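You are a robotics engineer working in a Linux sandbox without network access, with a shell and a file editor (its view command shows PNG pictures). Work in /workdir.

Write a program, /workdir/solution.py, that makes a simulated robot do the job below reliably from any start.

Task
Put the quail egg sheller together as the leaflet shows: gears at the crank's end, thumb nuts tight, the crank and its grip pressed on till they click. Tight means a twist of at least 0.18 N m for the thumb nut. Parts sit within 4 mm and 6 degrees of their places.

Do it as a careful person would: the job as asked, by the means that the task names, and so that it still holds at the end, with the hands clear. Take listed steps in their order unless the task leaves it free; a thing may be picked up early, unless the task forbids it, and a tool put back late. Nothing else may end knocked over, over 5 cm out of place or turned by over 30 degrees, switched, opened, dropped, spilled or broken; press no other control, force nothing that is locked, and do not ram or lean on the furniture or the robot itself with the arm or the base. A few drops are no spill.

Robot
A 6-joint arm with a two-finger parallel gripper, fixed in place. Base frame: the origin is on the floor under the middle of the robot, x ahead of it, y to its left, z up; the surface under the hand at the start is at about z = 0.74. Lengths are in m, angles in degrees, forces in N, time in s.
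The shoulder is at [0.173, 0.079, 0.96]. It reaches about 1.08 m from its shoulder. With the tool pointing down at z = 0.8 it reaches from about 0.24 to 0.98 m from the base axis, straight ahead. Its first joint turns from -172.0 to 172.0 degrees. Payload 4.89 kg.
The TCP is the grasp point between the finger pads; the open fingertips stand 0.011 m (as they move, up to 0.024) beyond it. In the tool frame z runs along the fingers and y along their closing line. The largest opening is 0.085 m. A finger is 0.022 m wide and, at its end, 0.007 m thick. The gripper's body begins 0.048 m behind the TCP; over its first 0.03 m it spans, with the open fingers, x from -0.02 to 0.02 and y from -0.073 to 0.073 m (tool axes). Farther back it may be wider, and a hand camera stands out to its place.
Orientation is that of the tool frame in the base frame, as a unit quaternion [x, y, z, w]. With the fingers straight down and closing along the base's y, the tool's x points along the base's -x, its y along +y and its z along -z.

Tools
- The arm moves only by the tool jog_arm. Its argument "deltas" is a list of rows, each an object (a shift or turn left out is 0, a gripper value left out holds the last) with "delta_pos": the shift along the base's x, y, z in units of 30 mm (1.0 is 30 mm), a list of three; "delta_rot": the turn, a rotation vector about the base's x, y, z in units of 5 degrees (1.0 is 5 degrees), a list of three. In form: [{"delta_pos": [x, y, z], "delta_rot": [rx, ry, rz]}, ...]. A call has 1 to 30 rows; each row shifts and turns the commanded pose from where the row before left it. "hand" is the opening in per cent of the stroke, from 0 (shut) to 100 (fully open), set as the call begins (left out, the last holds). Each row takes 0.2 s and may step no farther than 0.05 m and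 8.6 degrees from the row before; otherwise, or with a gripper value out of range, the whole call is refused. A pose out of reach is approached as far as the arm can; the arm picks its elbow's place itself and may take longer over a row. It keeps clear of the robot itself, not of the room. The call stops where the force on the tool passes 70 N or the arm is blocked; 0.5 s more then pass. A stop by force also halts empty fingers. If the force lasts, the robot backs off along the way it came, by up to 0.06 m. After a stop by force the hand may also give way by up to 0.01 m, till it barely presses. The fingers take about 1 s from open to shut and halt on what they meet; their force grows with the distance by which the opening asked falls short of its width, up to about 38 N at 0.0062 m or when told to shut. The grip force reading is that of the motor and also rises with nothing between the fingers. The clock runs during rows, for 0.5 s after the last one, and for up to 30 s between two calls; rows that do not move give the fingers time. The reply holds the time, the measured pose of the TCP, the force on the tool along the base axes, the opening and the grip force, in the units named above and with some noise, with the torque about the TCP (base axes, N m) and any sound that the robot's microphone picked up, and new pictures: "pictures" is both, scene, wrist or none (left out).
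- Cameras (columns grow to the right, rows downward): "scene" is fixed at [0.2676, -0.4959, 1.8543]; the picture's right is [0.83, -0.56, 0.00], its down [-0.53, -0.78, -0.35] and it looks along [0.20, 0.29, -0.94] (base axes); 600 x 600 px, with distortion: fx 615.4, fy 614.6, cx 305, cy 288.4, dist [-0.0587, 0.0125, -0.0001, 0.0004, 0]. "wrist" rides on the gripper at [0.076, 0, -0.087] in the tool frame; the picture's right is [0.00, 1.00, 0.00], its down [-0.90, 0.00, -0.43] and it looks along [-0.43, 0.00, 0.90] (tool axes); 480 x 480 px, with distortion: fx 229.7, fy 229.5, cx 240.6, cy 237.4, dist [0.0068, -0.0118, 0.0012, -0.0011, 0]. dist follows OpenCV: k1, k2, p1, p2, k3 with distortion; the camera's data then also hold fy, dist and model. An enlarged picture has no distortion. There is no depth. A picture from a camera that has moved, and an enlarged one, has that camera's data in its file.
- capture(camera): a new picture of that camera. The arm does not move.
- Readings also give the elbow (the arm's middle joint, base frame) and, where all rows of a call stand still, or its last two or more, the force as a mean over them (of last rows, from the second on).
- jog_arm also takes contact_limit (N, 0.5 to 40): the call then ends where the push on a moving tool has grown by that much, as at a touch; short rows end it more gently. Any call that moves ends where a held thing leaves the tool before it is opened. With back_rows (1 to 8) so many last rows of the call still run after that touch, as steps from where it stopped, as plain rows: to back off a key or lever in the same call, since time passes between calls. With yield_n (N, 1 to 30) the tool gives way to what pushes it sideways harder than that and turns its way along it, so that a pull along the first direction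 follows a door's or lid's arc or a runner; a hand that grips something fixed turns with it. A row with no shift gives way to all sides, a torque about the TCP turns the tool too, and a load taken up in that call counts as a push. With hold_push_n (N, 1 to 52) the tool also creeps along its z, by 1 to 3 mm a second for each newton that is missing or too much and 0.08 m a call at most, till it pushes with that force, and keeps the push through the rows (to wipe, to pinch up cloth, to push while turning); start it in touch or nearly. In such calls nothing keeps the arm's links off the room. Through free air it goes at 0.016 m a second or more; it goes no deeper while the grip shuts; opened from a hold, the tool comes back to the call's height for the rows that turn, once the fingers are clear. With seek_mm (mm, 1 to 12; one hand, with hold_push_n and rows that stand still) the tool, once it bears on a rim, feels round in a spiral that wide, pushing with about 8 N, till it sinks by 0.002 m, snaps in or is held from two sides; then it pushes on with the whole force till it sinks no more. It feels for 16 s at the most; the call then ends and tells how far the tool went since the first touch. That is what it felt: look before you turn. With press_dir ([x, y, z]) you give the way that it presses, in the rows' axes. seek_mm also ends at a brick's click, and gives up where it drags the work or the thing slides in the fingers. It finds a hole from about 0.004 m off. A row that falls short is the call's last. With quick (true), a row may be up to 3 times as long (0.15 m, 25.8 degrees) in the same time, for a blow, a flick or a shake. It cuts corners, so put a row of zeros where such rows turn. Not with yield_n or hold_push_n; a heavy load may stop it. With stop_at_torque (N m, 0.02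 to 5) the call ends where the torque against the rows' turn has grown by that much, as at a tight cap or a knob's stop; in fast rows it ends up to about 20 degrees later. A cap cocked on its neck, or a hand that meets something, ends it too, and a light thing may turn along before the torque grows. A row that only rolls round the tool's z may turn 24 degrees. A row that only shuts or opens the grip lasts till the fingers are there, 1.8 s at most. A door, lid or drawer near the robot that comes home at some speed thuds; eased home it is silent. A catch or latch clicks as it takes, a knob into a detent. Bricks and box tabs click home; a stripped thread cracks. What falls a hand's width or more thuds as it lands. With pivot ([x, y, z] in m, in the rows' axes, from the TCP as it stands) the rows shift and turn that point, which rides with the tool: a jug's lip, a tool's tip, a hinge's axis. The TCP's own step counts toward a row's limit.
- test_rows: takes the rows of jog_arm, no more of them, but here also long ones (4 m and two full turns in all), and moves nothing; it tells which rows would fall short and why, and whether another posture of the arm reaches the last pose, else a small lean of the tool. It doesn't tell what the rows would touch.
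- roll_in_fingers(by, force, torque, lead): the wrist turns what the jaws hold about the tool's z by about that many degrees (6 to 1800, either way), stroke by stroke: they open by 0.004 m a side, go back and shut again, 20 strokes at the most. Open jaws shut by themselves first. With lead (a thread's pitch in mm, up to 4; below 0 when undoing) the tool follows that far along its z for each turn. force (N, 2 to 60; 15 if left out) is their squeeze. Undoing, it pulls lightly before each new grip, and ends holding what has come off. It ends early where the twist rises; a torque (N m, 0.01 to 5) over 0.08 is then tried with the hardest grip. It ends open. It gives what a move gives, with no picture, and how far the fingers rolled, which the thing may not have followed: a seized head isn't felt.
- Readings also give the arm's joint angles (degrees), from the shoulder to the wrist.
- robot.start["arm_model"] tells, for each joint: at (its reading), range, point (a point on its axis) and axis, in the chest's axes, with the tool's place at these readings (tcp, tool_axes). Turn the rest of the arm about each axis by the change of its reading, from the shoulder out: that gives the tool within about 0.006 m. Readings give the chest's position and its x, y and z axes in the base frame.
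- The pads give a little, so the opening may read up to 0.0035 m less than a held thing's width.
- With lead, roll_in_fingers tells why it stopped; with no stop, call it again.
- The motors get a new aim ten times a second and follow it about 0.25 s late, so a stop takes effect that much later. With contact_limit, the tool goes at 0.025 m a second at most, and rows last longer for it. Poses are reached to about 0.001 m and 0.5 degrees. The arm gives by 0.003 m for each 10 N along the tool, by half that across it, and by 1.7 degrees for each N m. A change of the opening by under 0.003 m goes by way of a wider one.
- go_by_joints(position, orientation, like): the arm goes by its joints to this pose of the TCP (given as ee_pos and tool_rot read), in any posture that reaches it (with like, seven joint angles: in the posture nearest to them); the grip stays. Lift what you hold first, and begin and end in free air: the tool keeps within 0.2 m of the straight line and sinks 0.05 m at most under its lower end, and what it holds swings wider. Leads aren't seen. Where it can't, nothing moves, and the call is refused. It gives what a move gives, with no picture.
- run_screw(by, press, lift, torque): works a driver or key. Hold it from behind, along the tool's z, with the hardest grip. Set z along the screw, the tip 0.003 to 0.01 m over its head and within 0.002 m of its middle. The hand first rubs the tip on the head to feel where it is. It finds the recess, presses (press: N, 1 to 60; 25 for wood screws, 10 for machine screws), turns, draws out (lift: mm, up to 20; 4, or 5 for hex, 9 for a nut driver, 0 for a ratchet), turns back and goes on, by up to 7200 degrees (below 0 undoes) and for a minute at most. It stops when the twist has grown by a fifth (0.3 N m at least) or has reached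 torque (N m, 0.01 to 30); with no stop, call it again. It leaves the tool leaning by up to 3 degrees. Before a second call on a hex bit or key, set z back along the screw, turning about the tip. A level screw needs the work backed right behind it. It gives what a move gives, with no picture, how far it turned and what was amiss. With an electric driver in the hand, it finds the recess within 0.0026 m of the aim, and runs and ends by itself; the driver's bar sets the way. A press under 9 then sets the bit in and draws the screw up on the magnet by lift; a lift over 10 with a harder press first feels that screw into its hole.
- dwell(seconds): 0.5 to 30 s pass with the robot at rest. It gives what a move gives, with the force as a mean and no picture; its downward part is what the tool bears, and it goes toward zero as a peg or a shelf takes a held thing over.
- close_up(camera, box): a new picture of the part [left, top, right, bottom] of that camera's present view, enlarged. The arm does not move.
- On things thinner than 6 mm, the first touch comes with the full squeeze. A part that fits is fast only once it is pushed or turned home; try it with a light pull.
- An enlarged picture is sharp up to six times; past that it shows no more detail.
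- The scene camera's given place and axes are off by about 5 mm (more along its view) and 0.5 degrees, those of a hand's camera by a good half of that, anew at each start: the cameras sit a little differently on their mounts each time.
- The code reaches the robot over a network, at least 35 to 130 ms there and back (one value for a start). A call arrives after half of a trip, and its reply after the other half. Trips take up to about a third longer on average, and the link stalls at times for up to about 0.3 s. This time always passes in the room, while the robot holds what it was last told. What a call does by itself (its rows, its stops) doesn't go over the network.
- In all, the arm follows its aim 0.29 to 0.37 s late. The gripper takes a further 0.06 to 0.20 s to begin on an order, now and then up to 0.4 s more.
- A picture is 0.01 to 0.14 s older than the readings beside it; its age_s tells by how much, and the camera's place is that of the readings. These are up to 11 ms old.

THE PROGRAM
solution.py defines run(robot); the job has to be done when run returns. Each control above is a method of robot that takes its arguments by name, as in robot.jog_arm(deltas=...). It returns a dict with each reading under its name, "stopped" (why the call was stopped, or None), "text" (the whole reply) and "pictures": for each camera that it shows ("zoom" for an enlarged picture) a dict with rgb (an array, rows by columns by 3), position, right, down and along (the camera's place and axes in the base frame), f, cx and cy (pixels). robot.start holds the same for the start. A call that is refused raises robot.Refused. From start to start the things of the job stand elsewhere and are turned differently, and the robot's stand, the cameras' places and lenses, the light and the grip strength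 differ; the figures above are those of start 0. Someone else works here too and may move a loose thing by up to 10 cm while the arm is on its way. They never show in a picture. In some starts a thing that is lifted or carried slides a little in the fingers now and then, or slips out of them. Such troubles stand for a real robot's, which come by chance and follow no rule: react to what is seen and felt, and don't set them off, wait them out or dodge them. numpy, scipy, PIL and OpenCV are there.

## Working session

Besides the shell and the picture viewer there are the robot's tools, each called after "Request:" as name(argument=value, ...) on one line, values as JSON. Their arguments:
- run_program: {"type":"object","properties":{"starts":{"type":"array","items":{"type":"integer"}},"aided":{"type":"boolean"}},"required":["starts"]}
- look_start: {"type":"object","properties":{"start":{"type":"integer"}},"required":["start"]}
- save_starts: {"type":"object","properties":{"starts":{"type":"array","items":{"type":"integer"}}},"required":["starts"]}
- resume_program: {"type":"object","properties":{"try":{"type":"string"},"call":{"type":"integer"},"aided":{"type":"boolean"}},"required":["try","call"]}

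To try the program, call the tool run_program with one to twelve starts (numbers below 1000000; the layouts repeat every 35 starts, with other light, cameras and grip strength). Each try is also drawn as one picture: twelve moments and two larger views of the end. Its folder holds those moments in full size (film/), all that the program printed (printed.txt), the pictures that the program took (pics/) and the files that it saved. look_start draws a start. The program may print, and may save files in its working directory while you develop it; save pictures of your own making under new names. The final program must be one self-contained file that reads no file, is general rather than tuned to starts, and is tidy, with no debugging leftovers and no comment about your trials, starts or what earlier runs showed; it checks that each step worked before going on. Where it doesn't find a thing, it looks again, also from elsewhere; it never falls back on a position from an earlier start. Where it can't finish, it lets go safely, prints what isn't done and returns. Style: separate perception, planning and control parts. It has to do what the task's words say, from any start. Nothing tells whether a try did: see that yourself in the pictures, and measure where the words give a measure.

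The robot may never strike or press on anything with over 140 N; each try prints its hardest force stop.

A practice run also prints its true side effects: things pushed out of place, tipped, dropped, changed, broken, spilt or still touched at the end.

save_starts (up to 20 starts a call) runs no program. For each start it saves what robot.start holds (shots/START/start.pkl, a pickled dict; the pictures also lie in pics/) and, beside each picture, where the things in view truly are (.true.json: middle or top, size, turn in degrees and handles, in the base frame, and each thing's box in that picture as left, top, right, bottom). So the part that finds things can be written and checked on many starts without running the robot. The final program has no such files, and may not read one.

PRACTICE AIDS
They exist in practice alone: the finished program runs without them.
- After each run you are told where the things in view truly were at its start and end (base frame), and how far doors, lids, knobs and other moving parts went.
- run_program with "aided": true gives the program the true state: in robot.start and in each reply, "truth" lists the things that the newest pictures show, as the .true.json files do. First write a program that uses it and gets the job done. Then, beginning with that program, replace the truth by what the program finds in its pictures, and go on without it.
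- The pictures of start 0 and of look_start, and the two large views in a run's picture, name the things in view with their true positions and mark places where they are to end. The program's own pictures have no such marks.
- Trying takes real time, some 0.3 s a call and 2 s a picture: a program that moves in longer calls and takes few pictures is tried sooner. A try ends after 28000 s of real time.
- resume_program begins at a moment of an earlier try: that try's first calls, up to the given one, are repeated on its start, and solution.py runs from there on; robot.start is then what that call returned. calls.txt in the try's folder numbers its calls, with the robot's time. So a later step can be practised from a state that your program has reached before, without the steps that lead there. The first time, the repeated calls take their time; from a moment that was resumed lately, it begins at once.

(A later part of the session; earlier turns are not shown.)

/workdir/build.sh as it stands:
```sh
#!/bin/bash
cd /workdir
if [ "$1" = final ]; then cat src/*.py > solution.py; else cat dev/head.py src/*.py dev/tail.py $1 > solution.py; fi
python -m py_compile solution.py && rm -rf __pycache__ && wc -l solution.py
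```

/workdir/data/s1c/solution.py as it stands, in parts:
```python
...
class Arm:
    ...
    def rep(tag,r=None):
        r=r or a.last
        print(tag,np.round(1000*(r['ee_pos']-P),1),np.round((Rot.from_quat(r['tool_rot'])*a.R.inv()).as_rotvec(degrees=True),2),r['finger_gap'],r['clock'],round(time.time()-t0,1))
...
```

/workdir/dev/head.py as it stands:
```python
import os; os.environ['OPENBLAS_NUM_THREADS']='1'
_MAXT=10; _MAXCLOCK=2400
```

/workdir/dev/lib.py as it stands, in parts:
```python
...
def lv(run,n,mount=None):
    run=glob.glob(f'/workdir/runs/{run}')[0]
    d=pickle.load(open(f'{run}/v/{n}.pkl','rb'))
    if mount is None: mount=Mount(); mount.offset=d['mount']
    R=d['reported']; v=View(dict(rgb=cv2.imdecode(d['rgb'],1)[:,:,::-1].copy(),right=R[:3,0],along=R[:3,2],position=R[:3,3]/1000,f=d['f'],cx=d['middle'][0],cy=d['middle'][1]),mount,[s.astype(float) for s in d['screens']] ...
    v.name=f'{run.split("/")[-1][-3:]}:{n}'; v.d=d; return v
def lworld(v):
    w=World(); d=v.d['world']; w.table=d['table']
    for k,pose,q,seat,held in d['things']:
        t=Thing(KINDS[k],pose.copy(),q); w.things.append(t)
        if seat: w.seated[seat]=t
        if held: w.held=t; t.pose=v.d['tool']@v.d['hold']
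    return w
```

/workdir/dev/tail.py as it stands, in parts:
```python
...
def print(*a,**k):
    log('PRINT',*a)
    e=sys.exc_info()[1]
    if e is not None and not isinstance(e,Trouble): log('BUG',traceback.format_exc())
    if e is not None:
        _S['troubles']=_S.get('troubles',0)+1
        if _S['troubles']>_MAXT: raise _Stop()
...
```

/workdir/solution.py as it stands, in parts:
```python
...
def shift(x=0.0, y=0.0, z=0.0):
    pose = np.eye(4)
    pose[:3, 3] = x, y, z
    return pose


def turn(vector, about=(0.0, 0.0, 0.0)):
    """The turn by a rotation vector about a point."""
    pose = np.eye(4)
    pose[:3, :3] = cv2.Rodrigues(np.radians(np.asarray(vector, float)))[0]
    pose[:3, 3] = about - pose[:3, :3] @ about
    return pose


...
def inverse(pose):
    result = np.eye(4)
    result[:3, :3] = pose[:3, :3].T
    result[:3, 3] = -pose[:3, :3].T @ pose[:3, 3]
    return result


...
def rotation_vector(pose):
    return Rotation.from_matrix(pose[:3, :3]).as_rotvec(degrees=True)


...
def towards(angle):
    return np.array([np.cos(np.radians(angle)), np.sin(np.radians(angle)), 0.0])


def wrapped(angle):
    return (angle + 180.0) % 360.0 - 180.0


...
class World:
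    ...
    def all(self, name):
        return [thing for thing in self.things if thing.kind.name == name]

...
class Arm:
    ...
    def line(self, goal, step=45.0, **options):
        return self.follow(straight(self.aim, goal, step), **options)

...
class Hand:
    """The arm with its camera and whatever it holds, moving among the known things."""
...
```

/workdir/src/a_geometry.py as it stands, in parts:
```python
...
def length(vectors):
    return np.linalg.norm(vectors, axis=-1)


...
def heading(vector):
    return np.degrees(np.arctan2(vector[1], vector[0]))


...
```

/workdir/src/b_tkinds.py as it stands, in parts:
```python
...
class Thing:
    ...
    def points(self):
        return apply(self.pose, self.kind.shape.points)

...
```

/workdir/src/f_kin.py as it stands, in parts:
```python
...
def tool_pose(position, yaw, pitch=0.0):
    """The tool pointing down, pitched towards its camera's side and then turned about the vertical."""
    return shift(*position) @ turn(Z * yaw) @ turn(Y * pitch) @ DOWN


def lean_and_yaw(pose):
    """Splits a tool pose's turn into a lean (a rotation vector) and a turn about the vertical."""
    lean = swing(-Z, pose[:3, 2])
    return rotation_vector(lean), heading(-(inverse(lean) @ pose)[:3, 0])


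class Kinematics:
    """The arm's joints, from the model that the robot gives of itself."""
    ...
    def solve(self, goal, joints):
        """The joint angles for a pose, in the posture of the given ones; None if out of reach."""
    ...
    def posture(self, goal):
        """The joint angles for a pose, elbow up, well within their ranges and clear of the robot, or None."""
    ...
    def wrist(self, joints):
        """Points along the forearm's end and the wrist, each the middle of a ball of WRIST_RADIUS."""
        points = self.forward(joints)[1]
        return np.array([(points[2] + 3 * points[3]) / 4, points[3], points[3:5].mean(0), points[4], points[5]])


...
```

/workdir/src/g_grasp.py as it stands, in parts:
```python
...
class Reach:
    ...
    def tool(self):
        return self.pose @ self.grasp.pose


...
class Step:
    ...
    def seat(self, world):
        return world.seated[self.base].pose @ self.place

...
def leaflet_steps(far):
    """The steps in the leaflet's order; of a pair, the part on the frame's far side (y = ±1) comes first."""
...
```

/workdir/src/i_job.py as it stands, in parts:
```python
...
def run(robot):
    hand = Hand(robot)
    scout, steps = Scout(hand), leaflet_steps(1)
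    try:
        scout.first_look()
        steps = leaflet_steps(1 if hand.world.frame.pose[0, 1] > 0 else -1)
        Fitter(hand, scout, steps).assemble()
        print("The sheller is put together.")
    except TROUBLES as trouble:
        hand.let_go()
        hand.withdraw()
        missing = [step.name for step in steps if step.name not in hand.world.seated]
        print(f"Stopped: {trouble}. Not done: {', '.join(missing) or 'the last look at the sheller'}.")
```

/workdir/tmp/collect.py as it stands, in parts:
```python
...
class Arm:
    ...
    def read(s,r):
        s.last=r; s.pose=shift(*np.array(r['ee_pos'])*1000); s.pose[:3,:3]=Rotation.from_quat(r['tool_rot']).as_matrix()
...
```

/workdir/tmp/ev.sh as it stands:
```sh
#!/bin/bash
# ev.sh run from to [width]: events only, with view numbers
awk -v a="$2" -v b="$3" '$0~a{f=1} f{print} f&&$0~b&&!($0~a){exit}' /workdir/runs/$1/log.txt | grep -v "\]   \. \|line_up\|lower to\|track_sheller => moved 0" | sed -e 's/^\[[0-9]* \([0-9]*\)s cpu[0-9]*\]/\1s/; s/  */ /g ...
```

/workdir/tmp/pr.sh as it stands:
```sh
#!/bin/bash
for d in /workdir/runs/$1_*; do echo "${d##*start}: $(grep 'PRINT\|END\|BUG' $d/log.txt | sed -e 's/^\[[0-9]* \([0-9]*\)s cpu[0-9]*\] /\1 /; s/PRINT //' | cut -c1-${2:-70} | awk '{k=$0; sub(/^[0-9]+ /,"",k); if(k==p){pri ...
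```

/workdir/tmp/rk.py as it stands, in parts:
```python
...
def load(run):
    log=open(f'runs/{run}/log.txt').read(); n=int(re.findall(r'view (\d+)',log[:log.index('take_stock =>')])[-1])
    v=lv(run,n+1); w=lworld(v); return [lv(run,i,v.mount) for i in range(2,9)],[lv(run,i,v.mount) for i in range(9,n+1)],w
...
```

```bash
cd /workdir && tmp/pr.sh 021 60 | sed 's/ \/[^|]*|/ |/; s/ | [0-9]* END.*//; s/The sheller is put together/OK/' | cut -c1-600; for r in 175 199; do echo "=== $r"; tmp/ev.sh 021_start$r "======== grip" "END" 150 | grep -v "take_stock\|to_seat\|put_down" | head -24; done
```

```text
175:  | 0 variant C | 195 first roller: it has slipped out of the fingers | 1309 grip: it does not sit in its place | 1591 grip: the grip is not to be found+++++ | 2601 dev stop
176:  | 0 variant C | 1373 grip: it does not click on | 1533 OK.
178:  | 0 variant C | 1235 grip: it does not click on | 1417 OK.
179:  | 0 variant C | 1312 grip: it does not click on | 1489 OK.
182:  | 0 variant C | 424 first pane: it has slipped out of the fingers | 1295 grip: it does not sit in its place | 1570 OK.
183:  | 0 variant C | 131 pan: it has slipped out of the fingers | 1157 stopper: the stopper has been moved | 1305 grip: it does not click on | 1476 OK.
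184:  | 0 variant B | 249 second roller: the roller has been moved | 439 first pane: it has slipped out of the fingers | 1551 grip: it does not sit in its place | 1637 OK.
187:  | 0 variant C | 1285 grip: it does not click on | 1455 OK.
193:  | 0 variant B | 136 pan: it cannot be fitted as it lies in the fingers | 310 second roller: it has slipped out of the fingers | 1334 grip: it does not sit in its place | 1419 OK.
196:  | 0 variant C | 143 pan: it has slipped out of the fingers | 268 pan: it cannot be fitted as it lies in the fingers | 1571 grip: it does not sit in its place | 1733 grip: it has slipped out of the fingers | 1909 OK.
198:  | 0 variant C | 156 pan: it cannot be fitted as it lies in the fingers | 1386 grip: it does not sit in its place | 1663 OK.
199:  | 0 variant C | 1128 crank: it cannot be fitted as it lies in the fingers+ | 1256 crank: the crank has been moved | 1359 crank: it cannot be fitted as it lies in the fingers | 2230 Stopped: the grip could not be fitted. Not done: grip.
=== 175
v 1237s do ======== grip
v171 1244s study True grip q0.85 c[390.3 -466.2 753.6] yaw -18.3 up[0. 0. 57.3] true-est [-0.3 0.2 -0.6] tilt 0 yaw 94.0
v175 1267s look_at_held grip q0.81 change [0.5 -0.7 -0.1] r[-0.2 0. 0.] true-est [-0.5 -0.1 -0.5] tilt 1 yaw 171.0
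v175 1274s lower True grip calls 2 off [-0. -0.2 3.6]
v175 1294s turn_crank_back off [1.8 0. -3.4]
v178 1309s sits False grip q0.04 off [1.1 0.2 -0.2] r[0. 0. 0.] true-est [21.6 161.6 -875.1] tilt 89 yaw 65.0
v178 1309s PRINT grip: it does not sit in its place
v187 1332s examine 20 grip q0.12 c[436.3 -245.4 755.7] yaw 155.0 up[56.5 -3.5 9.] true-est [-2.3 143.4 -746.7] tilt 89 yaw 65.0
v190 1340s examine 130 grip q0.53 c[429.4 -234.7 845.8] yaw 148.7 up[29.2 1.8 49.3] true-est [4.6 132.7 -836.8] tilt 89 yaw 65.0
v193 1351s study True grip q0.43 c[427.3 -235.5 849.5] yaw 137.3 up[17.7 -3.8 54.4] true-est [6.7 133.5 -840.5] tilt 89 yaw 65.0
v196 1359s sits False crank q0.86 off [0.8 1.3 0.3] r[-0.8 0.9 15.3] true-est [0. -0.2 -0.6] tilt 1 yaw -122.0
v196 1359s do ======== crank
v199 1372s study True crank q0.84 c[428.9 -251. 874.7] yaw -121.4 up[-1.6 -0.2 57.3] true-est [0.1 -0. -0.7] tilt 1 yaw -122.0
v203 1410s sits True crank q0.82 off [-0.4 0.3 0.6] r[0.2 -0.1 -0.1] true-est [0.2 0.2 -0.3] tilt 0 yaw -137.0
v203 1410s do ======== grip
v206 1421s examine 20 grip q0.33 c[431.4 -226.2 841.] yaw -172.8 up[55. 9.7 12.9] true-est [2.6 124.2 -832.] tilt 89 yaw 65.0
v209 1428s examine 130 grip q0.52 c[429.4 -233.5 846.5] yaw 146.7 up[29.1 6. 49.] true-est [4.6 131.5 -837.5] tilt 89 yaw 65.0
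v212 1438s examine 20 grip q0.00 c[429.4 -233.5 846.5] yaw 146.7 up[29.1 6. 49.] true-est [4.6 131.5 -837.5] tilt 89 yaw 65.0
v212 1438s study False grip q0.52 c[429.4 -233.5 846.5] yaw 146.7 up[29.1 6. 49.] true-est [4.6 131.5 -837.5] tilt 89 yaw 65.0
v228 1477s examine 20 grip q0.11 c[747.7 -352.2 836.3] yaw 62.3 up[51.7 2.3 24.7] true-est [-313.7 250.2 -827.3] tilt 89 yaw 65.0
v231 1484s examine 130 grip q0.24 c[785.9 -286. 804.7] yaw 150.3 up[57.2 -3.8 1.2] true-est [-351.9 184. -795.7] tilt 89 yaw 65.0
v231 1484s study False grip q0.20 c[736.7 -331. 849.3] yaw 129.0 up[55.2 -12.7 8.9] true-est [-302.7 229. -840.3] tilt 89 yaw 65.0
v247 1525s examine 20 grip q0.17 c[745.1 -370.4 854.6] yaw 45.3 up[52.4 10.3 20.6] true-est [-311.1 268.4 -845.6] tilt 89 yaw 65.0
v250 1532s examine 130 grip q0.11 c[740.3 -356.7 843.9] yaw -155.4 up[-6.9 -6. 56.6] true-est [-306.3 254.7 -834.9] tilt 89 yaw 65.0
=== 199
v 1547s do ======== grip
v239 1554s study True grip q0.79 c[387.4 -432.6 753.9] yaw 8.8 up[0. -0. 57.3] true-est [-0.4 -0.4 -0.9] tilt 0 yaw 15.0
v239 1554s to_free_place width 17.9 gcost 2.0 [387.4 -432.6 777.7] lean[0. -0.] yaw -51 open 36 rise 0 cost 1.9 -> [455. -400. 787.6] lean[0. 0.] yaw 
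v241 1593s look_at_held grip q0.62 change [-0. 0.5 0.1] r[0.2 -0.1 0.] true-est [-0.3 -0.4 -0.3] tilt 1 yaw 36.0
v241 1600s lower True grip calls 2 off [0.5 0.2 0.1]
v244 1609s study True grip q0.82 c[456. -400.1 763.7] yaw 113.5 up[-0. -0. 57.3] true-est [-0. 0.1 -0.7] tilt 0 yaw 36.0
v244 1609s to_free_place width 17.9 gcost 0.0 [456. -400.1 782.5] lean[-0. -0.] yaw -36 open 36 rise 0 cost 1.3 -> [455. -400. 782.6] lean[0. 0.] yaw 
v246 1651s look_at_held grip q0.58 change [0.1 0.2 0.1] r[0.1 -0. 0.] true-est [-0.4 -0.2 -0.2] tilt 0 yaw 43.0
v246 1658s lower True grip calls 2 off [-0.2 0.2 -0.1]
v249 1668s study True grip q0.81 c[454.8 -399.6 763.8] yaw -12.7 up[0. -0. 57.3] true-est [-0.8 -0.4 -0.8] tilt 0 yaw 43.0
v249 1668s to_free_place width 17.9 gcost 0.0 [454.8 -399.6 782.5] lean[-0. -0.] yaw -43 open 36 rise 0 cost 1.3 -> [455. -400. 782.6] lean[0. 0.] yaw
v251 1707s look_at_held grip q0.57 change [-0.3 0.1 0.] r[0.4 -0.1 0.] true-est [-0.5 0.2 -0.4] tilt 0 yaw 55.0
v251 1713s lower True grip calls 2 off [0.3 -0.2 -0.2]
v254 1726s study True grip q0.81 c[455.2 -399.8 763.7] yaw -6.5 up[0. -0. 57.3] true-est [-0.2 -0.2 -0.7] tilt 0 yaw 55.0
v254 1726s to_free_place width 17.9 gcost 2.0 [455.2 -399.8 787.5] lean[-0. -0.] yaw -36 open 36 rise 0 cost 1.1 -> [455. -400. 787.6] lean[0. 0.] yaw
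v256 1765s look_at_held grip q0.63 change [-0.1 0.5 0.1] r[0.5 -0.1 0.] true-est [-0.6 -0.2 -0.4] tilt 0 yaw 62.0
v256 1772s lower True grip calls 2 off [0.2 0.3 -0.1]
v259 1784s study True grip q0.80 c[455.4 -399.5 763.8] yaw 3.0 up[0. -0. 57.3] true-est [-0.4 -0.5 -0.8] tilt 0 yaw 62.0
v259 1784s to_free_place width 17.9 gcost 0.0 [455.4 -399.5 782.5] lean[-0. -0.] yaw -42 open 36 rise 0 cost 1.3 -> [455. -400. 782.6] lean[0. 0.] yaw
v261 1819s look_at_held grip q0.59 change [-0.1 0.5 0.1] r[0.2 -0.1 0.] true-est [-0.2 0.2 0.1] tilt 0 yaw 74.0
v261 1826s lower True grip calls 2 off [0.3 -0.3 0.1]
v264 1836s study True grip q0.78 c[456.1 -400.5 763.9] yaw 15.4 up[0. -0. 57.3] true-est [-0.1 -0.5 -0.9] tilt 0 yaw 74.0
v264 1836s to_free_place width 17.9 gcost 0.0 [456.1 -400.5 782.6] lean[0. -0.] yaw -45 open 36 rise 0 cost 1.3 -> [455. -400. 782.6] lean[0. 0.] yaw 
v266 1878s look_at_held grip q0.61 change [-0.7 0.4 0.] r[0.4 -0.1 0.] true-est [-0.9 -0.1 -0.7] tilt 0 yaw 88.0
```

```bash
cd /workdir && for r in 193 196 198; do tmp/ev.sh 021_start$r "======== pan" "======== first" 150 | grep "look_at_held\|PRINT\|lower"; echo; done; tmp/ev.sh 021_start199 "======== crank" "======== stopper" 170 | grep -v "take_stock\|track_sh"; grep -l "^\[778 1420s" runs/017*/log.txt; f=$(grep -l "^\[778 1420s" runs/017*/log.txt); awk '/======== crank/{f=1} f' $f | grep "hold_push\|PRINT\|sits" | head -8 | cut -c1-170
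```

```text
v31 136s look_at_held pan q0.65 change [0.2 -0.9 0.1] r[2.5 0.1 0.] true-est [0.9 -0.5 -0.] tilt 0 yaw -95.0
v31 136s PRINT pan: it cannot be fitted as it lies in the fingers
v32 142s look_at_held pan q0.64 change [-0.2 0.1 -0.3] r[1.1 -0. -0.1] true-est [0.7 0.1 -0.7] tilt 2 yaw -92.0
v32 154s lower True pan calls 3 off [0.6 0.1 2.4]
v45 197s look_at_held pan q0.69 change [0.2 -0.7 0.] r[2.4 0.2 0.2] true-est [1.2 -0.1 0.3] tilt 0 yaw -95.0
v45 215s lower True pan calls 6 off [-0.4 0. 1.8]

v27 143s PRINT pan: it has slipped out of the fingers
v44 219s look_at_held spiral q0.56 change [0.5 -0.5 0.] r[-0. 0.1 -0.] true-est [0.8 -0.3 0.2] tilt 24 yaw 90.0
v44 232s lower True spiral calls 3 off [-0.5 0.5 0.1]
v51 268s look_at_held pan q0.79 change [0. -0.2 -0.7] r[-2. 3.5 0.2] true-est [0.2 -0.4 1.2] tilt 1 yaw 88.0
v51 268s PRINT pan: it cannot be fitted as it lies in the fingers
v52 275s look_at_held pan q0.77 change [0.5 0.9 0.4] r[-0.7 -0. 0.1] true-est [0.9 0.4 1.6] tilt 10 yaw -168.0
v52 327s lower True pan calls 31 off [0.7 -2.2 3.8]
v65 381s look_at_held pan q0.78 change [0.4 -0.7 0.1] r[0.5 0.2 0.2] true-est [0. -0.7 2.2] tilt 1 yaw -92.0
v65 396s lower True pan calls 3 off [0.1 -0.2 -0.4]

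v30 156s look_at_held pan q0.67 change [1.3 0.4 -2.3] r[-2.1 -0.5 0.2] true-est [0.5 0.7 -1.6] tilt 0 yaw 92.0
v30 156s PRINT pan: it cannot be fitted as it lies in the fingers
v31 165s look_at_held pan q0.69 change [0.4 0.4 7.5] r[-1. 3.9 -0.] true-est [0.3 0.4 2.1] tilt 1 yaw -97.0
v31 180s lower True pan calls 5 off [0.3 0.5 2.9]
v44 230s look_at_held pan q0.71 change [0.8 -0.2 1.1] r[2.2 0. 0.] true-est [-0.2 -1.5 1.2] tilt 1 yaw -88.0
v44 244s lower True pan calls 3 off [-0.5 -0.4 0.4]

v 1098s do ======== crank
v136 1106s study True crank q0.83 c[468.3 -391. 762.9] yaw -90.0 up[-0. 0. 57.3] true-est [-0.3 -1. -0.9] tilt 0 yaw -90.0
v136 1106s to_seat width 21.6 gcost 0.0 [468.3 -374.5 777.5] lean[0. -0.] yaw 90 open 40 rise 0 cost 2.4 -> [382.6 -12.6 889.2] lean[-0.1 -0.2] yaw 3 open 34 rise 0 cost 
v139 1128s PRINT crank: it cannot be fitted as it lies in the fingers
v139 1131s put_down [503.6 -362.8 776.5] lean[0. 0.] yaw -30 open 34 rise 0 cost 2.8
v140 1135s look_at_held crank q0.82 change [0.2 0.5 -0.1] r[-0.1 0.1 0.] true-est [-0.1 0.2 -0.9] tilt 0 yaw 150.0
v140 1143s lower True crank calls 2 off [1.4 0. 0.1]
v149 1172s study True crank q0.82 c[491.5 -355. 762.6] yaw 149.9 up[-0. 0. 57.3] true-est [-0.5 0. -0.6] tilt 0 yaw 150.0
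v152 1181s sits True shaft q0.81 off [0.3 -0.3 0.1] r[0.1 0.1 0.] true-est [-0.2 -0.4 -0.4] tilt 0 yaw -54.0
v152 1181s to_seat width 21.6 gcost 1.2 [505.7 -363.3 780.2] lean[-0. 0.] yaw -30 open 40 rise 0 cost 1.5 -> [383.1 -12.5 892.5] lean[-0.1 -0.1] yaw 3 open 34 rise 0 cost
v156 1200s look_at_held crank q0.81 change [-0.4 0.3 -0.1] r[0.2 0. 0.2] true-est [-0.4 -0.3 -0.7] tilt 0 yaw -178.0
v156 1200s PRINT crank: it cannot be fitted as it lies in the fingers
v156 1202s put_down [469.7 -335.1 780.6] lean[-0. -0.2] yaw -90 open 34 rise 0 cost 2.0
v157 1206s look_at_held crank q0.84 change [0.6 0.2 -0.1] r[-0.1 0. 0.1] true-est [-0.2 0.2 -0.1] tilt 0 yaw 90.0
v157 1213s lower True crank calls 2 off [0.2 0.5 -0.2]
v166 1238s study True crank q0.78 c[470.2 -319.3 762.7] yaw 89.8 up[-0. -0. 57.3] true-est [-0.2 0.3 -0.7] tilt 0 yaw 90.0
v169 1248s sits True shaft q0.81 off [0.4 -0. -0.3] r[0.1 0. -0.] true-est [-0.1 -0.2 -0.] tilt 0 yaw -54.0
v169 1248s to_seat width 21.6 gcost 0.0 [470.1 -335.8 777.3] lean[-0. -0.] yaw 90 open 40 rise 0 cost 2.4 -> [383. -12.7 889.1] lean[-0.1 -0.] yaw -177 open 34 rise 0 cos
v170 1256s PRINT crank: the crank has been moved
v179 1278s examine 20 crank q0.01 c[480.1 -312. 762.1] yaw 87.3 up[-12.6 -55.7 4.7] true-est [-34.1 -102. -0.1] tilt 0 yaw 89.0
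v182 1286s examine 130 crank q0.66 c[446.6 -414.1 762.9] yaw 89.2 up[0. -0. 57.3] true-est [-0.6 0.1 -0.9] tilt 0 yaw 89.0
v185 1302s study True crank q0.80 c[446.3 -413.6 762.8] yaw 89.1 up[0. 0. 57.3] true-est [-0.3 -0.4 -0.8] tilt 0 yaw 89.0
v188 1324s sits True shaft q0.77 off [0.1 0.4 0.2] r[0.3 0.2 0.] true-est [-0.2 -0.1 -0.4] tilt 0 yaw -54.0
v188 1324s to_seat width 21.6 gcost 1.2 [446.1 -430.1 780.4] lean[0. 0.] yaw 89 open 40 rise 0 cost 2.0 -> [382.9 -12.6 892.5] lean[-0.2 -0.2] yaw -177 open 34 rise 0 cos
v192 1359s look_at_held crank q0.74 change [-0. 0.2 -0.1] r[0.3 -0. -0.1] true-est [0.5 0.8 -0.6] tilt 0 yaw -177.0
v192 1359s PRINT crank: it cannot be fitted as it lies in the fingers
v192 1362s put_down [455.7 -312.1 780.6] lean[0.3 -0.1] yaw -30 open 34 rise 0 cost 1.8
v193 1368s look_at_held crank q0.79 change [0.2 0.5 -0.] r[-0.3 0. 0.] true-est [-0.9 -0.6 -0.5] tilt 1 yaw -30.0
v193 1375s lower True crank calls 2 off [-0.9 -0.7 0.1]
v215 1429s study True crank q0.82 c[468.9 -321. 762.9] yaw -29.7 up[-0. -0. 57.3] true-est [0.1 -0. -0.9] tilt 0 yaw -30.0
v218 1438s sits True shaft q0.81 off [-0.1 -0.2 0.] r[0.1 0.1 0.] true-est [-0.3 -0.4 -0.1] tilt 0 yaw -54.0
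v218 1438s to_seat width 21.6 gcost 0.0 [454.6 -312.8 777.5] lean[-0. 0.] yaw -30 open 40 rise 0 cost 1.9 -> [383.2 -12.4 889.2] lean[-0.1 -0.1] yaw -177 open 34 rise 0 c
v222 1459s look_at_held crank q0.75 change [-0.5 -0.2 -0.1] r[0.6 0.1 0.4] true-est [0.4 -0.1 -0.9] tilt 0 yaw -178.0
v222 1465s lower True crank calls 2 off [0.2 0. 4.]
v225 1480s sits True crank q0.80 off [-0.4 0.2 0.4] r[-0. 0.1 0.3] true-est [-0.4 0.6 0.1] tilt 0 yaw -177.0
v225 1480s do ======== stopper
runs/017_start15/log.txt
[778 1420s cpu242]   . jog_ 8 [0. 0. 0.] {'hold_push_n': 8} -> [ 632.  -406.4  895.7] F [-0.2 -0.1  6.7] T [-0.09, 0.0, -0.01] gap 20.9 j31.9 
[779 1422s cpu242]   . jog_ 8 [0. 0. 0.] {'hold_push_n': 14} -> [ 632.2 -406.2  894.2] F [-0.2 -0.3 12.6] T [-0.15, 0.08, -0.03] gap 20.9 j32.0 
[780 1425s cpu242]   . jog_ 8 [0. 0. 0.] {'hold_push_n': 20} -> [ 632.3 -406.5  893.7] F [-0.6  0.2 19.1] T [-0.12, 0.14, -0.01] gap 20.9 j32.1 
[781 1427s cpu242]   . jog_ 8 [0. 0. 0.] {'hold_push_n': 24} -> [ 632.4 -406.5  893.5] F [-0.8  1.  23.6] T [-0.07, 0.15, 0.02] gap 20.9 j32.0 
[793 1443s cpu243] sits => False crank q0.82 off [0.5 2.3 5.6] r[ 0.4 -6.3 -1.7] true-est [ 0.6 -0.2 -0.8] tilt 6 yaw -80.0
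[793 1443s cpu243] PRINT crank: it does not sit in its place
[819 1489s cpu253]   . jog_ 8 [0. 0. 0.] {'hold_push_n': 8} -> [ 630.3 -407.5  894.5] F [-0.3  0.6  7.5] T [-0.06, 0.05, -0.01] gap 21.2 j-147.3 
[820 1491s cpu253]   . jog_ 8 [0. 0. 0.] {'hold_push_n': 14} -> [ 631.1 -407.7  893.4] F [-0.5  1.9 12.7] T [-0.07, 0.03, -0.01] gap 20.8 j-147.2 
```

```bash
cd /workdir && cat > tmp/t23.py <<'EOF'
exec(open('dev/lib.py').read())
S=pickle.load(open('shots/24/start.pkl','rb')); K=Kinematics(S); print(K.points, K.limits)
v=lv('021_start199',239); w=lworld(v); st={s.name:s for s in leaflet_steps(1)}
p=st['grip'].seat(w)[:3,3]+[0,0,32]; print(p)
for up in (0,90):
  for yaw in range(-180,180,20):
    goal=tool_pose(p+[0,0,up],yaw)
    swung = heading(goal[:3, 3] - K.points[0]) - heading(K.tool[:3, 3] - K.points[0]); spun = lean_and_yaw(goal)[1] - lean_and_yaw(K.tool)[1]
    j=K.solve(goal,K.zero + [swung, 0, 0, 0, 0, swung - spun])
    if j is not None and yaw%60==0:
        W=K.wrist(j); print(yaw,j.round(),length(W[:,:2]-K.points[0,:2]).round(),length(W[:,:2]).round(),W[:,2].round(),K.posture(goal) is not None)
EOF
python tmp/t23.py; tmp/ev.sh 017_start24 "======== crank" "END" 170 | grep "to_seat\|PRINT\|sits"; diff old/src_017/f_kin.py src/f_kin.py
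```

```text
[[  60.1   -0.1  960.1]
 [ 104.1  130.7  960.1]
 [  61.5    6.8 1385.1]
 [ 426.8 -116.1 1313.2]
 [ 467.3    4.2 1313.2]
 [ 562.1  -27.7 1213.2]] [[-170.  170.]
 [ -95.  112.]
 [   2.  164.]
 [ -66.  273.]
 [-170.  170.]
 [-175.  175.]]
[347.03 -14.69 902.84]
-180 [-31. -26. 146. 120.  90. 149.] [ 70. 154. 169. 204. 287.] [127. 209. 229. 263. 347.] [1194. 1145. 1145. 1145. 1045.] False
-120 [-31. -26. 146. 120.  90.  89.] [ 70. 154. 169. 204. 287.] [127. 209. 229. 263. 347.] [1194. 1145. 1145. 1145. 1045.] False
-60 [-31. -26. 146. 120.  90.  29.] [ 70. 154. 169. 204. 287.] [127. 209. 229. 263. 347.] [1194. 1145. 1145. 1145. 1045.] False
0 [-31. -26. 146. 120.  90. -31.] [ 70. 154. 169. 204. 287.] [127. 209. 229. 263. 347.] [1194. 1145. 1145. 1145. 1045.] False
60 [-31. -26. 146. 120.  90. -91.] [ 70. 154. 169. 204. 287.] [127. 209. 229. 263. 347.] [1194. 1145. 1145. 1145. 1045.] False
120 [ -31.  -26.  146.  120.   90. -151.] [ 70. 154. 169. 204. 287.] [127. 209. 229. 263. 347.] [1194. 1145. 1145. 1145. 1045.] False
-180 [-31. -33. 135. 102.  90. 149.] [ 58. 154. 169. 204. 287.] [116. 209. 229. 263. 347.] [1256. 1235. 1235. 1235. 1135.] False
-120 [-31. -33. 135. 102.  90.  89.] [ 59. 154. 169. 204. 287.] [116. 209. 229. 263. 347.] [1256. 1235. 1235. 1235. 1135.] False
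-60 [-31. -33. 135. 102.  90.  29.] [ 59. 154. 169. 204. 287.] [116. 209. 229. 263. 347.] [1256. 1235. 1235. 1235. 1135.] False
0 [-31. -33. 135. 102.  90. -31.] [ 59. 154. 169. 204. 287.] [116. 209. 229. 264. 347.] [1256. 1235. 1235. 1235. 1135.] False
60 [-31. -33. 135. 102.  90. -91.] [ 59. 154. 169. 204. 287.] [116. 209. 229. 263. 347.] [1256. 1235. 1235. 1235. 1135.] False
120 [ -31.  -33.  135.  102.   90. -151.] [ 59. 154. 169. 204. 287.] [116. 209. 229. 263. 347.] [1256. 1235. 1235. 1235. 1135.] False
v154 903s to_seat None
v159 943s to_seat width 21.6 gcost 0.0 [591.3 -388.7 777.1] lean[-0. 0.] yaw -119 open 40 rise 0 cost 2.1 -> [383.2 -13.1 889.2] lean[0. -0.1] yaw 3 open 34 rise 0 cost 1
v166 987s sits True crank q0.85 off [0.8 0.7 0.9] r[-0. 0.2 -0.2] true-est [0.3 0.5 -0.3] tilt 1 yaw -178.0
v166 987s PRINT OK crank 2
v169 994s PRINT STAGE stopper 0.7
v177 1052s to_seat None
v182 1096s to_seat None
v187 1138s to_seat width 15.7 gcost 0.0 [581. -310. 787.2] lean[0. -0.] yaw -21 open 34 rise 0 cost 1.1 -> [469. -34.8 904.5] lean[0. -0.] yaw 3 open 28 rise 0 cost 1.9
v194 1175s sits True stopper q0.83 off [0.5 -0.6 0.6] r[0. 0. 0.] true-est [-0.6 0.7 -0.2] tilt 0 yaw -107.0
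v194 1175s PRINT OK stopper 3
v197 1183s to_seat width 17.9 gcost 2.0 [387.2 -433.3 777.3] lean[0. -0.] yaw -44 open 36 rise 0 cost 1.8 -> [345.8 -15.6 908.4] lean[-0.1 -0.3] yaw 3 open 30 rise 0 cost
v204 1228s sits True grip q0.87 off [0.2 -0. 0.2] r[-0.2 0.5 0.] true-est [0.3 0.4 -0.] tilt 1 yaw 62.0
v204 1228s PRINT The sheller is put together.
8c8
< WRIST_RADIUS = 60.0
---
> WRIST_RADIUS, STAND_RADIUS = 60.0, 165.0
61c61
<         """The joint angles for a pose, with the elbow up and well within their ranges, or None."""
---
>         """The joint angles for a pose, elbow up, well within their ranges and clear of the robot, or None."""
65c65
<         if joints is None:
---
>         if joints is None or self._cramped(joints):
69a70,76
> 
>     def _cramped(self, joints):
>         """Whether the wrist comes near the first joint's axis or, lower down, near the robot's stand."""
>         wrist = self.wrist(joints)
>         by_axis = length(wrist[:, :2] - self.points[0, :2]) < WRIST_RADIUS + 40
>         by_stand = (length(wrist[:, :2]) < WRIST_RADIUS + STAND_RADIUS) & (wrist[:, 2] < self.points[0, 2] + 90)
>         return np.any(by_axis | by_stand)
```

```bash
cd /workdir && cat > tmp/t23.py <<'EOF'
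exec(open('dev/lib.py').read())
S=pickle.load(open('shots/24/start.pkl','rb')); K=Kinematics(S)
def show(goal,tag=''):
    swung = heading(goal[:3, 3] - K.points[0]) - heading(K.tool[:3, 3] - K.points[0]); spun = lean_and_yaw(goal)[1] - lean_and_yaw(K.tool)[1]
    j=K.solve(goal,K.zero + [swung, 0, 0, 0, 0, swung - spun])
    if j is None: print(goal[:3,3],None); return
    W=K.wrist(j); print(tag,goal[:3,3].round(),j.round(),length(W[:,:2]-K.points[0,:2]).round(),length(W[:,:2]).round(),W[:,2].round(),K.posture(goal) is not None)
for z in (800,760):
  for x in (240,270,300,330,360,390): show(tool_pose((x,0,z),0))
EOF
python tmp/t23.py | sed 's/  */ /g'; grep -h "short\|out of reach\|keeps clear\|itself" runs/01[4-9]*/log.txt runs/02*/log.txt | sed 's/  */ /g; s/ F \[.*gap/ gap/' | cut -c1-260 | head -12; cat runs/018_start138/printed.txt | head -5; tail -5 runs/018_start138/calls.txt | cut -c1-300
```

```text
 [240. 0. 800.] [-48. -48. 169. 121. 90. -48.] [ 64. 21. 73. 135. 180.] [ 57. 79. 130. 189. 240.] [1093. 1042. 1042. 1042. 942.] False
 [270. 0. 800.] [-40. -28. 166. 139. 90. -40.] [ 8. 62. 94. 147. 210.] [ 63. 117. 153. 203. 270.] [1116. 1042. 1042. 1042. 942.] False
 [300. 0. 800.] [-34. -16. 162. 146. 90. -34.] [ 45. 99. 122. 167. 240.] [103. 154. 182. 224. 300.] [1124. 1042. 1042. 1042. 942.] False
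 [330. 0. 800.] [-30. -9. 158. 150. 90. -30.] [ 85. 135. 152. 190. 270.] [142. 190. 212. 248. 330.] [1127. 1042. 1042. 1042. 942.] False
 [360. 0. 800.] [-27. -3. 154. 151. 90. -27.] [121. 169. 183. 215. 300.] [178. 225. 243. 274. 360.] [1128. 1042. 1042. 1042. 942.] False
 [390. 0. 800.] [-24. 2. 149. 151. 90. -24.] [154. 202. 214. 242. 330.] [211. 258. 273. 301. 390.] [1128. 1042. 1042. 1042. 942.] True
 [240. 0. 760.] [-48. -17. 175. 159. 90. -48.] [ 17. 21. 73. 135. 180.] [ 57. 79. 130. 189. 240.] [1093. 1002. 1002. 1002. 902.] False
 [270. 0. 760.] [-40. -3. 171. 167. 90. -40.] [ 41. 62. 94. 147. 210.] [ 98. 117. 153. 203. 270.] [1098. 1002. 1002. 1002. 902.] False
 [300. 0. 760.] [-34. 2. 166. 168. 90. -34.] [ 78. 99. 122. 167. 240.] [134. 154. 182. 224. 300.] [1098. 1002. 1002. 1002. 902.] False
 [330. 0. 760.] [-30. 6. 161. 167. 90. -30.] [112. 134. 152. 190. 270.] [168. 190. 212. 248. 330.] [1097. 1002. 1002. 1002. 902.] False
 [360. 0. 760.] [-26. 9. 156. 165. 90. -26.] [143. 168. 183. 215. 300.] [199. 225. 243. 274. 360.] [1097. 1002. 1002. 1002. 902.] False
 [390. 0. 760.] [-24. 12. 151. 163. 90. -24.] [173. 202. 213. 242. 330.] [229. 258. 273. 301. 390.] [1096. 1002. 1002. 1002. 902.] True
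 log(' .',n[:4],len(k.get('deltas',())),d,o or '','->',np.array(r['ee_pos'])*1000,'F',np.array(r.get('mean force',r['contact_force'])),'T',r['torque'],f"gap {r['finger_gap']*1000:.1f} j{r['joint angles'][-1]}",_short(' | '.join(extra) or r['stopped'] or '')[:6
 log(' .',n[:4],len(k.get('deltas',())),d,o or '','->',np.array(r['ee_pos'])*1000,'F',np.array(r.get('mean force',r['contact_force'])),'T',r['torque'],f"gap {r['finger_gap']*1000:.1f} j{r['joint angles'][-1]}",_short(' | '.join(extra) or r['stopped'] or '')[:6
 log(' .',n[:4],len(k.get('deltas',())),d,o or '','->',np.array(r['ee_pos'])*1000,'F',np.array(r.get('mean force',r['contact_force'])),'T',r['torque'],f"gap {r['finger_gap']*1000:.1f} j{r['joint angles'][-1]}",_short(' | '.join(extra) or r['stopped'] or '')[:6
 log(' .',n[:4],len(k.get('deltas',())),d,o or '','->',np.array(r['ee_pos'])*1000,'F',np.array(r.get('mean force',r['contact_force'])),'T',r['torque'],f"gap {r['finger_gap']*1000:.1f} j{r['joint angles'][-1]}",_short(' | '.join(extra) or r['stopped'] or '')[:6
 log(' .',n[:4],len(k.get('deltas',())),d,o or '','->',np.array(r['ee_pos'])*1000,'F',np.array(r.get('mean force',r['contact_force'])),'T',r['torque'],f"gap {r['finger_gap']*1000:.1f} j{r['joint angles'][-1]}",_short(' | '.join(extra) or r['stopped'] or '')[:6
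[350 702s cpu118] . jog_ 9 [ -29.9 47.6 -144.7] {'hand': 84.71} -> [ 446.3 -179.4 829.8] gap 72.0 j-24.9 out of reach, approached as far as the arm can: row 5 (row 5: the arm would meet the robot's body; short by 0.003 m and 2.0 degrees)
first nut: the arm did not arrive ()
first nut: the arm did not arrive ()
first nut: the arm did not arrive ()
first nut: the arm did not arrive ()
first nut: the arm did not arrive ()
509 873.6 s jog_arm
510 874.9 s jog_arm
511 875.8 s jog_arm
512 877.1 s jog_arm
513 878.1 s jog_arm
```

```bash
cd /workdir && cat > dev/probe.py <<'EOF'

def run(robot):
    import pickle,time
    hand=Hand(robot); arm=hand.arm; K=arm.kinematics; rng=np.random.default_rng(int(np.asarray(robot.start['pictures']['scene']['rgb']).sum()))
    arm.line(tool_pose((480,-50,1100),0)); out=[]; t=time.time()
    while time.time()-t<420 and len(out)<1500:
        r,a=rng.uniform(230,520),rng.uniform(-65,45); z=rng.choice([rng.uniform(755,800),rng.uniform(800,1000),rng.uniform(1000,1260)])
        lean=rng.choice([0,rng.uniform(0,35),rng.uniform(0,62)])*towards(rng.uniform(0,360))
        goal=shift(*r*towards(a)+z*Z)@turn(lean)@tool_pose((0,0,0),a-20+rng.uniform(-150,150))
        swung = heading(goal[:3, 3] - K.points[0]) - heading(K.tool[:3, 3] - K.points[0]); spun = lean_and_yaw(goal)[1] - lean_and_yaw(K.tool)[1]
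        j=K.solve(goal,K.zero + [swung, 0, 0, 0, 0, swung - spun])
        if j is None: continue
        j[-1]=wrapped(j[-1]); room=np.minimum(j - K.limits[:, 0], K.limits[:, 1] - j)
        if not(np.all(room > (8, 8, 4, 8, 8, 14)) and min(j[[2, 4]]) > 18) or length(K.wrist(j)[:,:2]).min()>290: continue
        try: rep=robot.test_rows(deltas=[{"delta_pos": ((goal[:3, 3] - arm.aim[:3, 3]) / 30).tolist(),"delta_rot": (rotation_vector(goal @ inverse(arm.aim)) / 5).tolist()}])
        except robot.Refused as e: rep={'text':'REFUSED '+str(e)}
        out.append((goal,j,K.wrist(j),K.points[0],rep['text']))
    pickle.dump(out,open('probe.pkl','wb')); print(len(out))
EOF
cat src/*.py dev/probe.py > solution.py && python -m py_compile solution.py && rm -rf __pycache__
```

```text
(no output)
```

Request:
run_program(starts=[24,1], aided=true)

```text
start 24: the program ran to its end; ended at 83 s after 1502 calls; force stops 0; side effects: none; picture: runs/022_start24/film.png
truly, at the start (base frame, m): sheller frame middle [0.513, -0.039, 0.797], turned -177.0 degrees; rubber roller middle [0.433, 0.221, 0.771], turned -90.0 degrees; rubber roller middle [0.483, 0.221, 0.771], turned -90.0 degrees; feed spiral middle [0.537, 0.221, 0.771], turned -90.0 degrees; shell pan middle [0.6, 0.22, 0.759], turned -90.0 degrees; side pane middle [0.653, 0.22, 0.79], turned -90.0 degrees; side pane middle [0.685, 0.22, 0.79], turned -90.0 degrees; red sheller cover middle [0.635, -0.375, 0.762], turned -90.0 degrees; white hopper middle [0.547, -0.188, 0.761], turned -13.0 degrees; hopper stopper middle [0.458, -0.162, 0.753], turned 165.0 degrees; blue egg catcher middle [0.474, -0.557, 0.759], turned 148.0 degrees; worm shaft middle [0.55, -0.473, 0.81], turned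 -90.0 degrees; thumb nut middle [0.387, -0.242, 0.748], turned -83.0 degrees; thumb nut middle [0.481, -0.322, 0.758], turned -37.0 degrees; crank middle [0.468, -0.392, 0.762], turned -90.0 degrees; red crank grip middle [0.387, -0.433, 0.753], turned 15.0 degrees
truly, at the end (base frame, m): sheller frame middle [0.513, -0.039, 0.797], turned -177.0 degrees; rubber roller middle [0.433, 0.221, 0.771], turned -90.0 degrees; rubber roller middle [0.483, 0.221, 0.771], turned -90.0 degrees; feed spiral middle [0.537, 0.221, 0.771], turned -90.0 degrees; shell pan middle [0.6, 0.22, 0.759], turned -90.0 degrees; side pane middle [0.653, 0.22, 0.79], turned -90.0 degrees; side pane middle [0.685, 0.22, 0.79], turned -90.0 degrees; red sheller cover middle [0.635, -0.375, 0.762], turned -90.0 degrees; white hopper middle [0.547, -0.188, 0.761], turned -13.0 degrees; hopper stopper middle [0.458, -0.162, 0.753], turned 165.0 degrees; blue egg catcher middle [0.474, -0.557, 0.759], turned 148.0 degrees; worm shaft middle [0.55, -0.473, 0.81], turned -90.0 degrees; thumb nut middle [0.387, -0.242, 0.748], turned -83.0 degrees; thumb nut middle [0.481, -0.322, 0.758], turned -37.0 degrees; crank middle [0.468, -0.392, 0.762], turned -90.0 degrees; red crank grip middle [0.387, -0.433, 0.753], turned 15.0 degrees
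1500

start 1: the program ran to its end; ended at 143 s after 1502 calls; force stops 0; side effects: none; picture: runs/022_start1/film.png
truly, at the start (base frame, m): sheller frame middle [0.628, -0.133, 0.797], turned -93.0 degrees; rubber roller middle [0.441, -0.101, 0.751], turned -76.0 degrees; rubber roller middle [0.527, 0.181, 0.771], turned -90.0 degrees; feed spiral middle [0.581, 0.181, 0.771], turned -90.0 degrees; shell pan middle [0.644, 0.18, 0.759], turned -90.0 degrees; side pane middle [0.697, 0.179, 0.79], turned -90.0 degrees; side pane middle [0.729, 0.179, 0.79], turned -90.0 degrees; red sheller cover middle [0.685, -0.425, 0.762], turned -90.0 degrees; white hopper middle [0.583, -0.463, 0.771], turned 20.0 degrees; hopper stopper middle [0.489, -0.61, 0.753], turned -164.0 degrees; blue egg catcher middle [0.453, -0.444, 0.769], turned -13.0 degrees; worm shaft middle [0.6, -0.523, 0.81], turned -90.0 degrees; thumb nut middle [0.5, -0.354, 0.758], turned 121.0 degrees; thumb nut middle [0.417, -0.387, 0.748], turned 21.0 degrees; crank middle [0.518, -0.442, 0.762], turned -90.0 degrees; red crank grip middle [0.413, -0.53, 0.753], turned -90.0 degrees
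truly, at the end (base frame, m): sheller frame middle [0.628, -0.133, 0.797], turned -93.0 degrees; rubber roller middle [0.441, -0.101, 0.751], turned -76.0 degrees; rubber roller middle [0.527, 0.181, 0.771], turned -90.0 degrees; feed spiral middle [0.581, 0.181, 0.771], turned -90.0 degrees; shell pan middle [0.644, 0.18, 0.759], turned -90.0 degrees; side pane middle [0.697, 0.179, 0.79], turned -90.0 degrees; side pane middle [0.729, 0.179, 0.79], turned -90.0 degrees; red sheller cover middle [0.685, -0.425, 0.762], turned -90.0 degrees; white hopper middle [0.583, -0.463, 0.771], turned 20.0 degrees; hopper stopper middle [0.489, -0.61, 0.753], turned -164.0 degrees; blue egg catcher middle [0.453, -0.444, 0.769], turned -13.0 degrees; worm shaft middle [0.6, -0.523, 0.81], turned -90.0 degrees; thumb nut middle [0.5, -0.354, 0.758], turned 121.0 degrees; thumb nut middle [0.417, -0.387, 0.748], turned 21.0 degrees; crank middle [0.518, -0.442, 0.762], turned -90.0 degrees; red crank grip middle [0.413, -0.53, 0.753], turned -90.0 degrees
1500
```

```bash
cd /workdir && ./build.sh final; cat > tmp/t24.py <<'EOF'
import pickle,re,collections,numpy as np
D=pickle.load(open('runs/022_start24/probe.pkl','rb'))+pickle.load(open('runs/022_start1/probe.pkl','rb'))
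C=collections.Counter(re.sub(r'-?[\d.]+','#',d[4])[:150] for d in D)
for k,n in C.most_common(12): print(n,repr(k))
print(D[0][3],D[-1][3])
import cv2
im=np.full((520,1500,3),255,np.uint8)
for d in D:
    ok='short' not in d[4] or 'no row' in d[4]; col=(0,160,0) if ok else (0,0,255) if 'body' in d[4] else (255,0,0)
    for k,i in enumerate((0,1,3,4)):
        p=d[2][i]; cv2.circle(im,(int(k*375+np.hypot(*(p[:2]-d[3][:2]))*0.9),int((1560-p[2])*0.7)),2,col,-1)
for k in range(4):
    for r in (0,100,200,300): cv2.line(im,(int(k*375+r*.9),0),(int(k*375+r*.9),520),(180,180,180))
for z in range(900,1500,100): cv2.line(im,(0,int((1560-z)*.7)),(1500,int((1560-z)*.7)),(180,180,180)); cv2.putText(im,str(z),(0,int((1560-z)*.7)),0,.4,(0,0,0))
cv2.imwrite('tmp/m.png',im)
EOF
python tmp/t24.py
```

```text
2247 solution.py
2706 'every row is in reach'
136 "would fall short: row # (row #: the arm would meet the robot's body; short by # m and # degrees; no clear posture reaches the last pose from here; it "
133 'would fall short: row # (row #: joint # at its end (# is at the shoulder); short by # m and # degrees; another posture of the arm reaches the last pos'
11 "would fall short: row # (row #: the arm would meet the robot's body; short by # m and # degrees; another posture of the arm reaches the last pose)"
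9 "would fall short: row # (row #: the arm would meet the robot's body; short by # m and # degrees; no clear posture reaches the last pose from here)"
5 'would fall short: row # (row #: joint # at its end (# is at the shoulder); short by # m and # degrees; no clear posture reaches the last pose from her'
[ 6.010e+01 -1.000e-01  9.601e+02] [5.980e+01 1.000e-01 9.599e+02]
```

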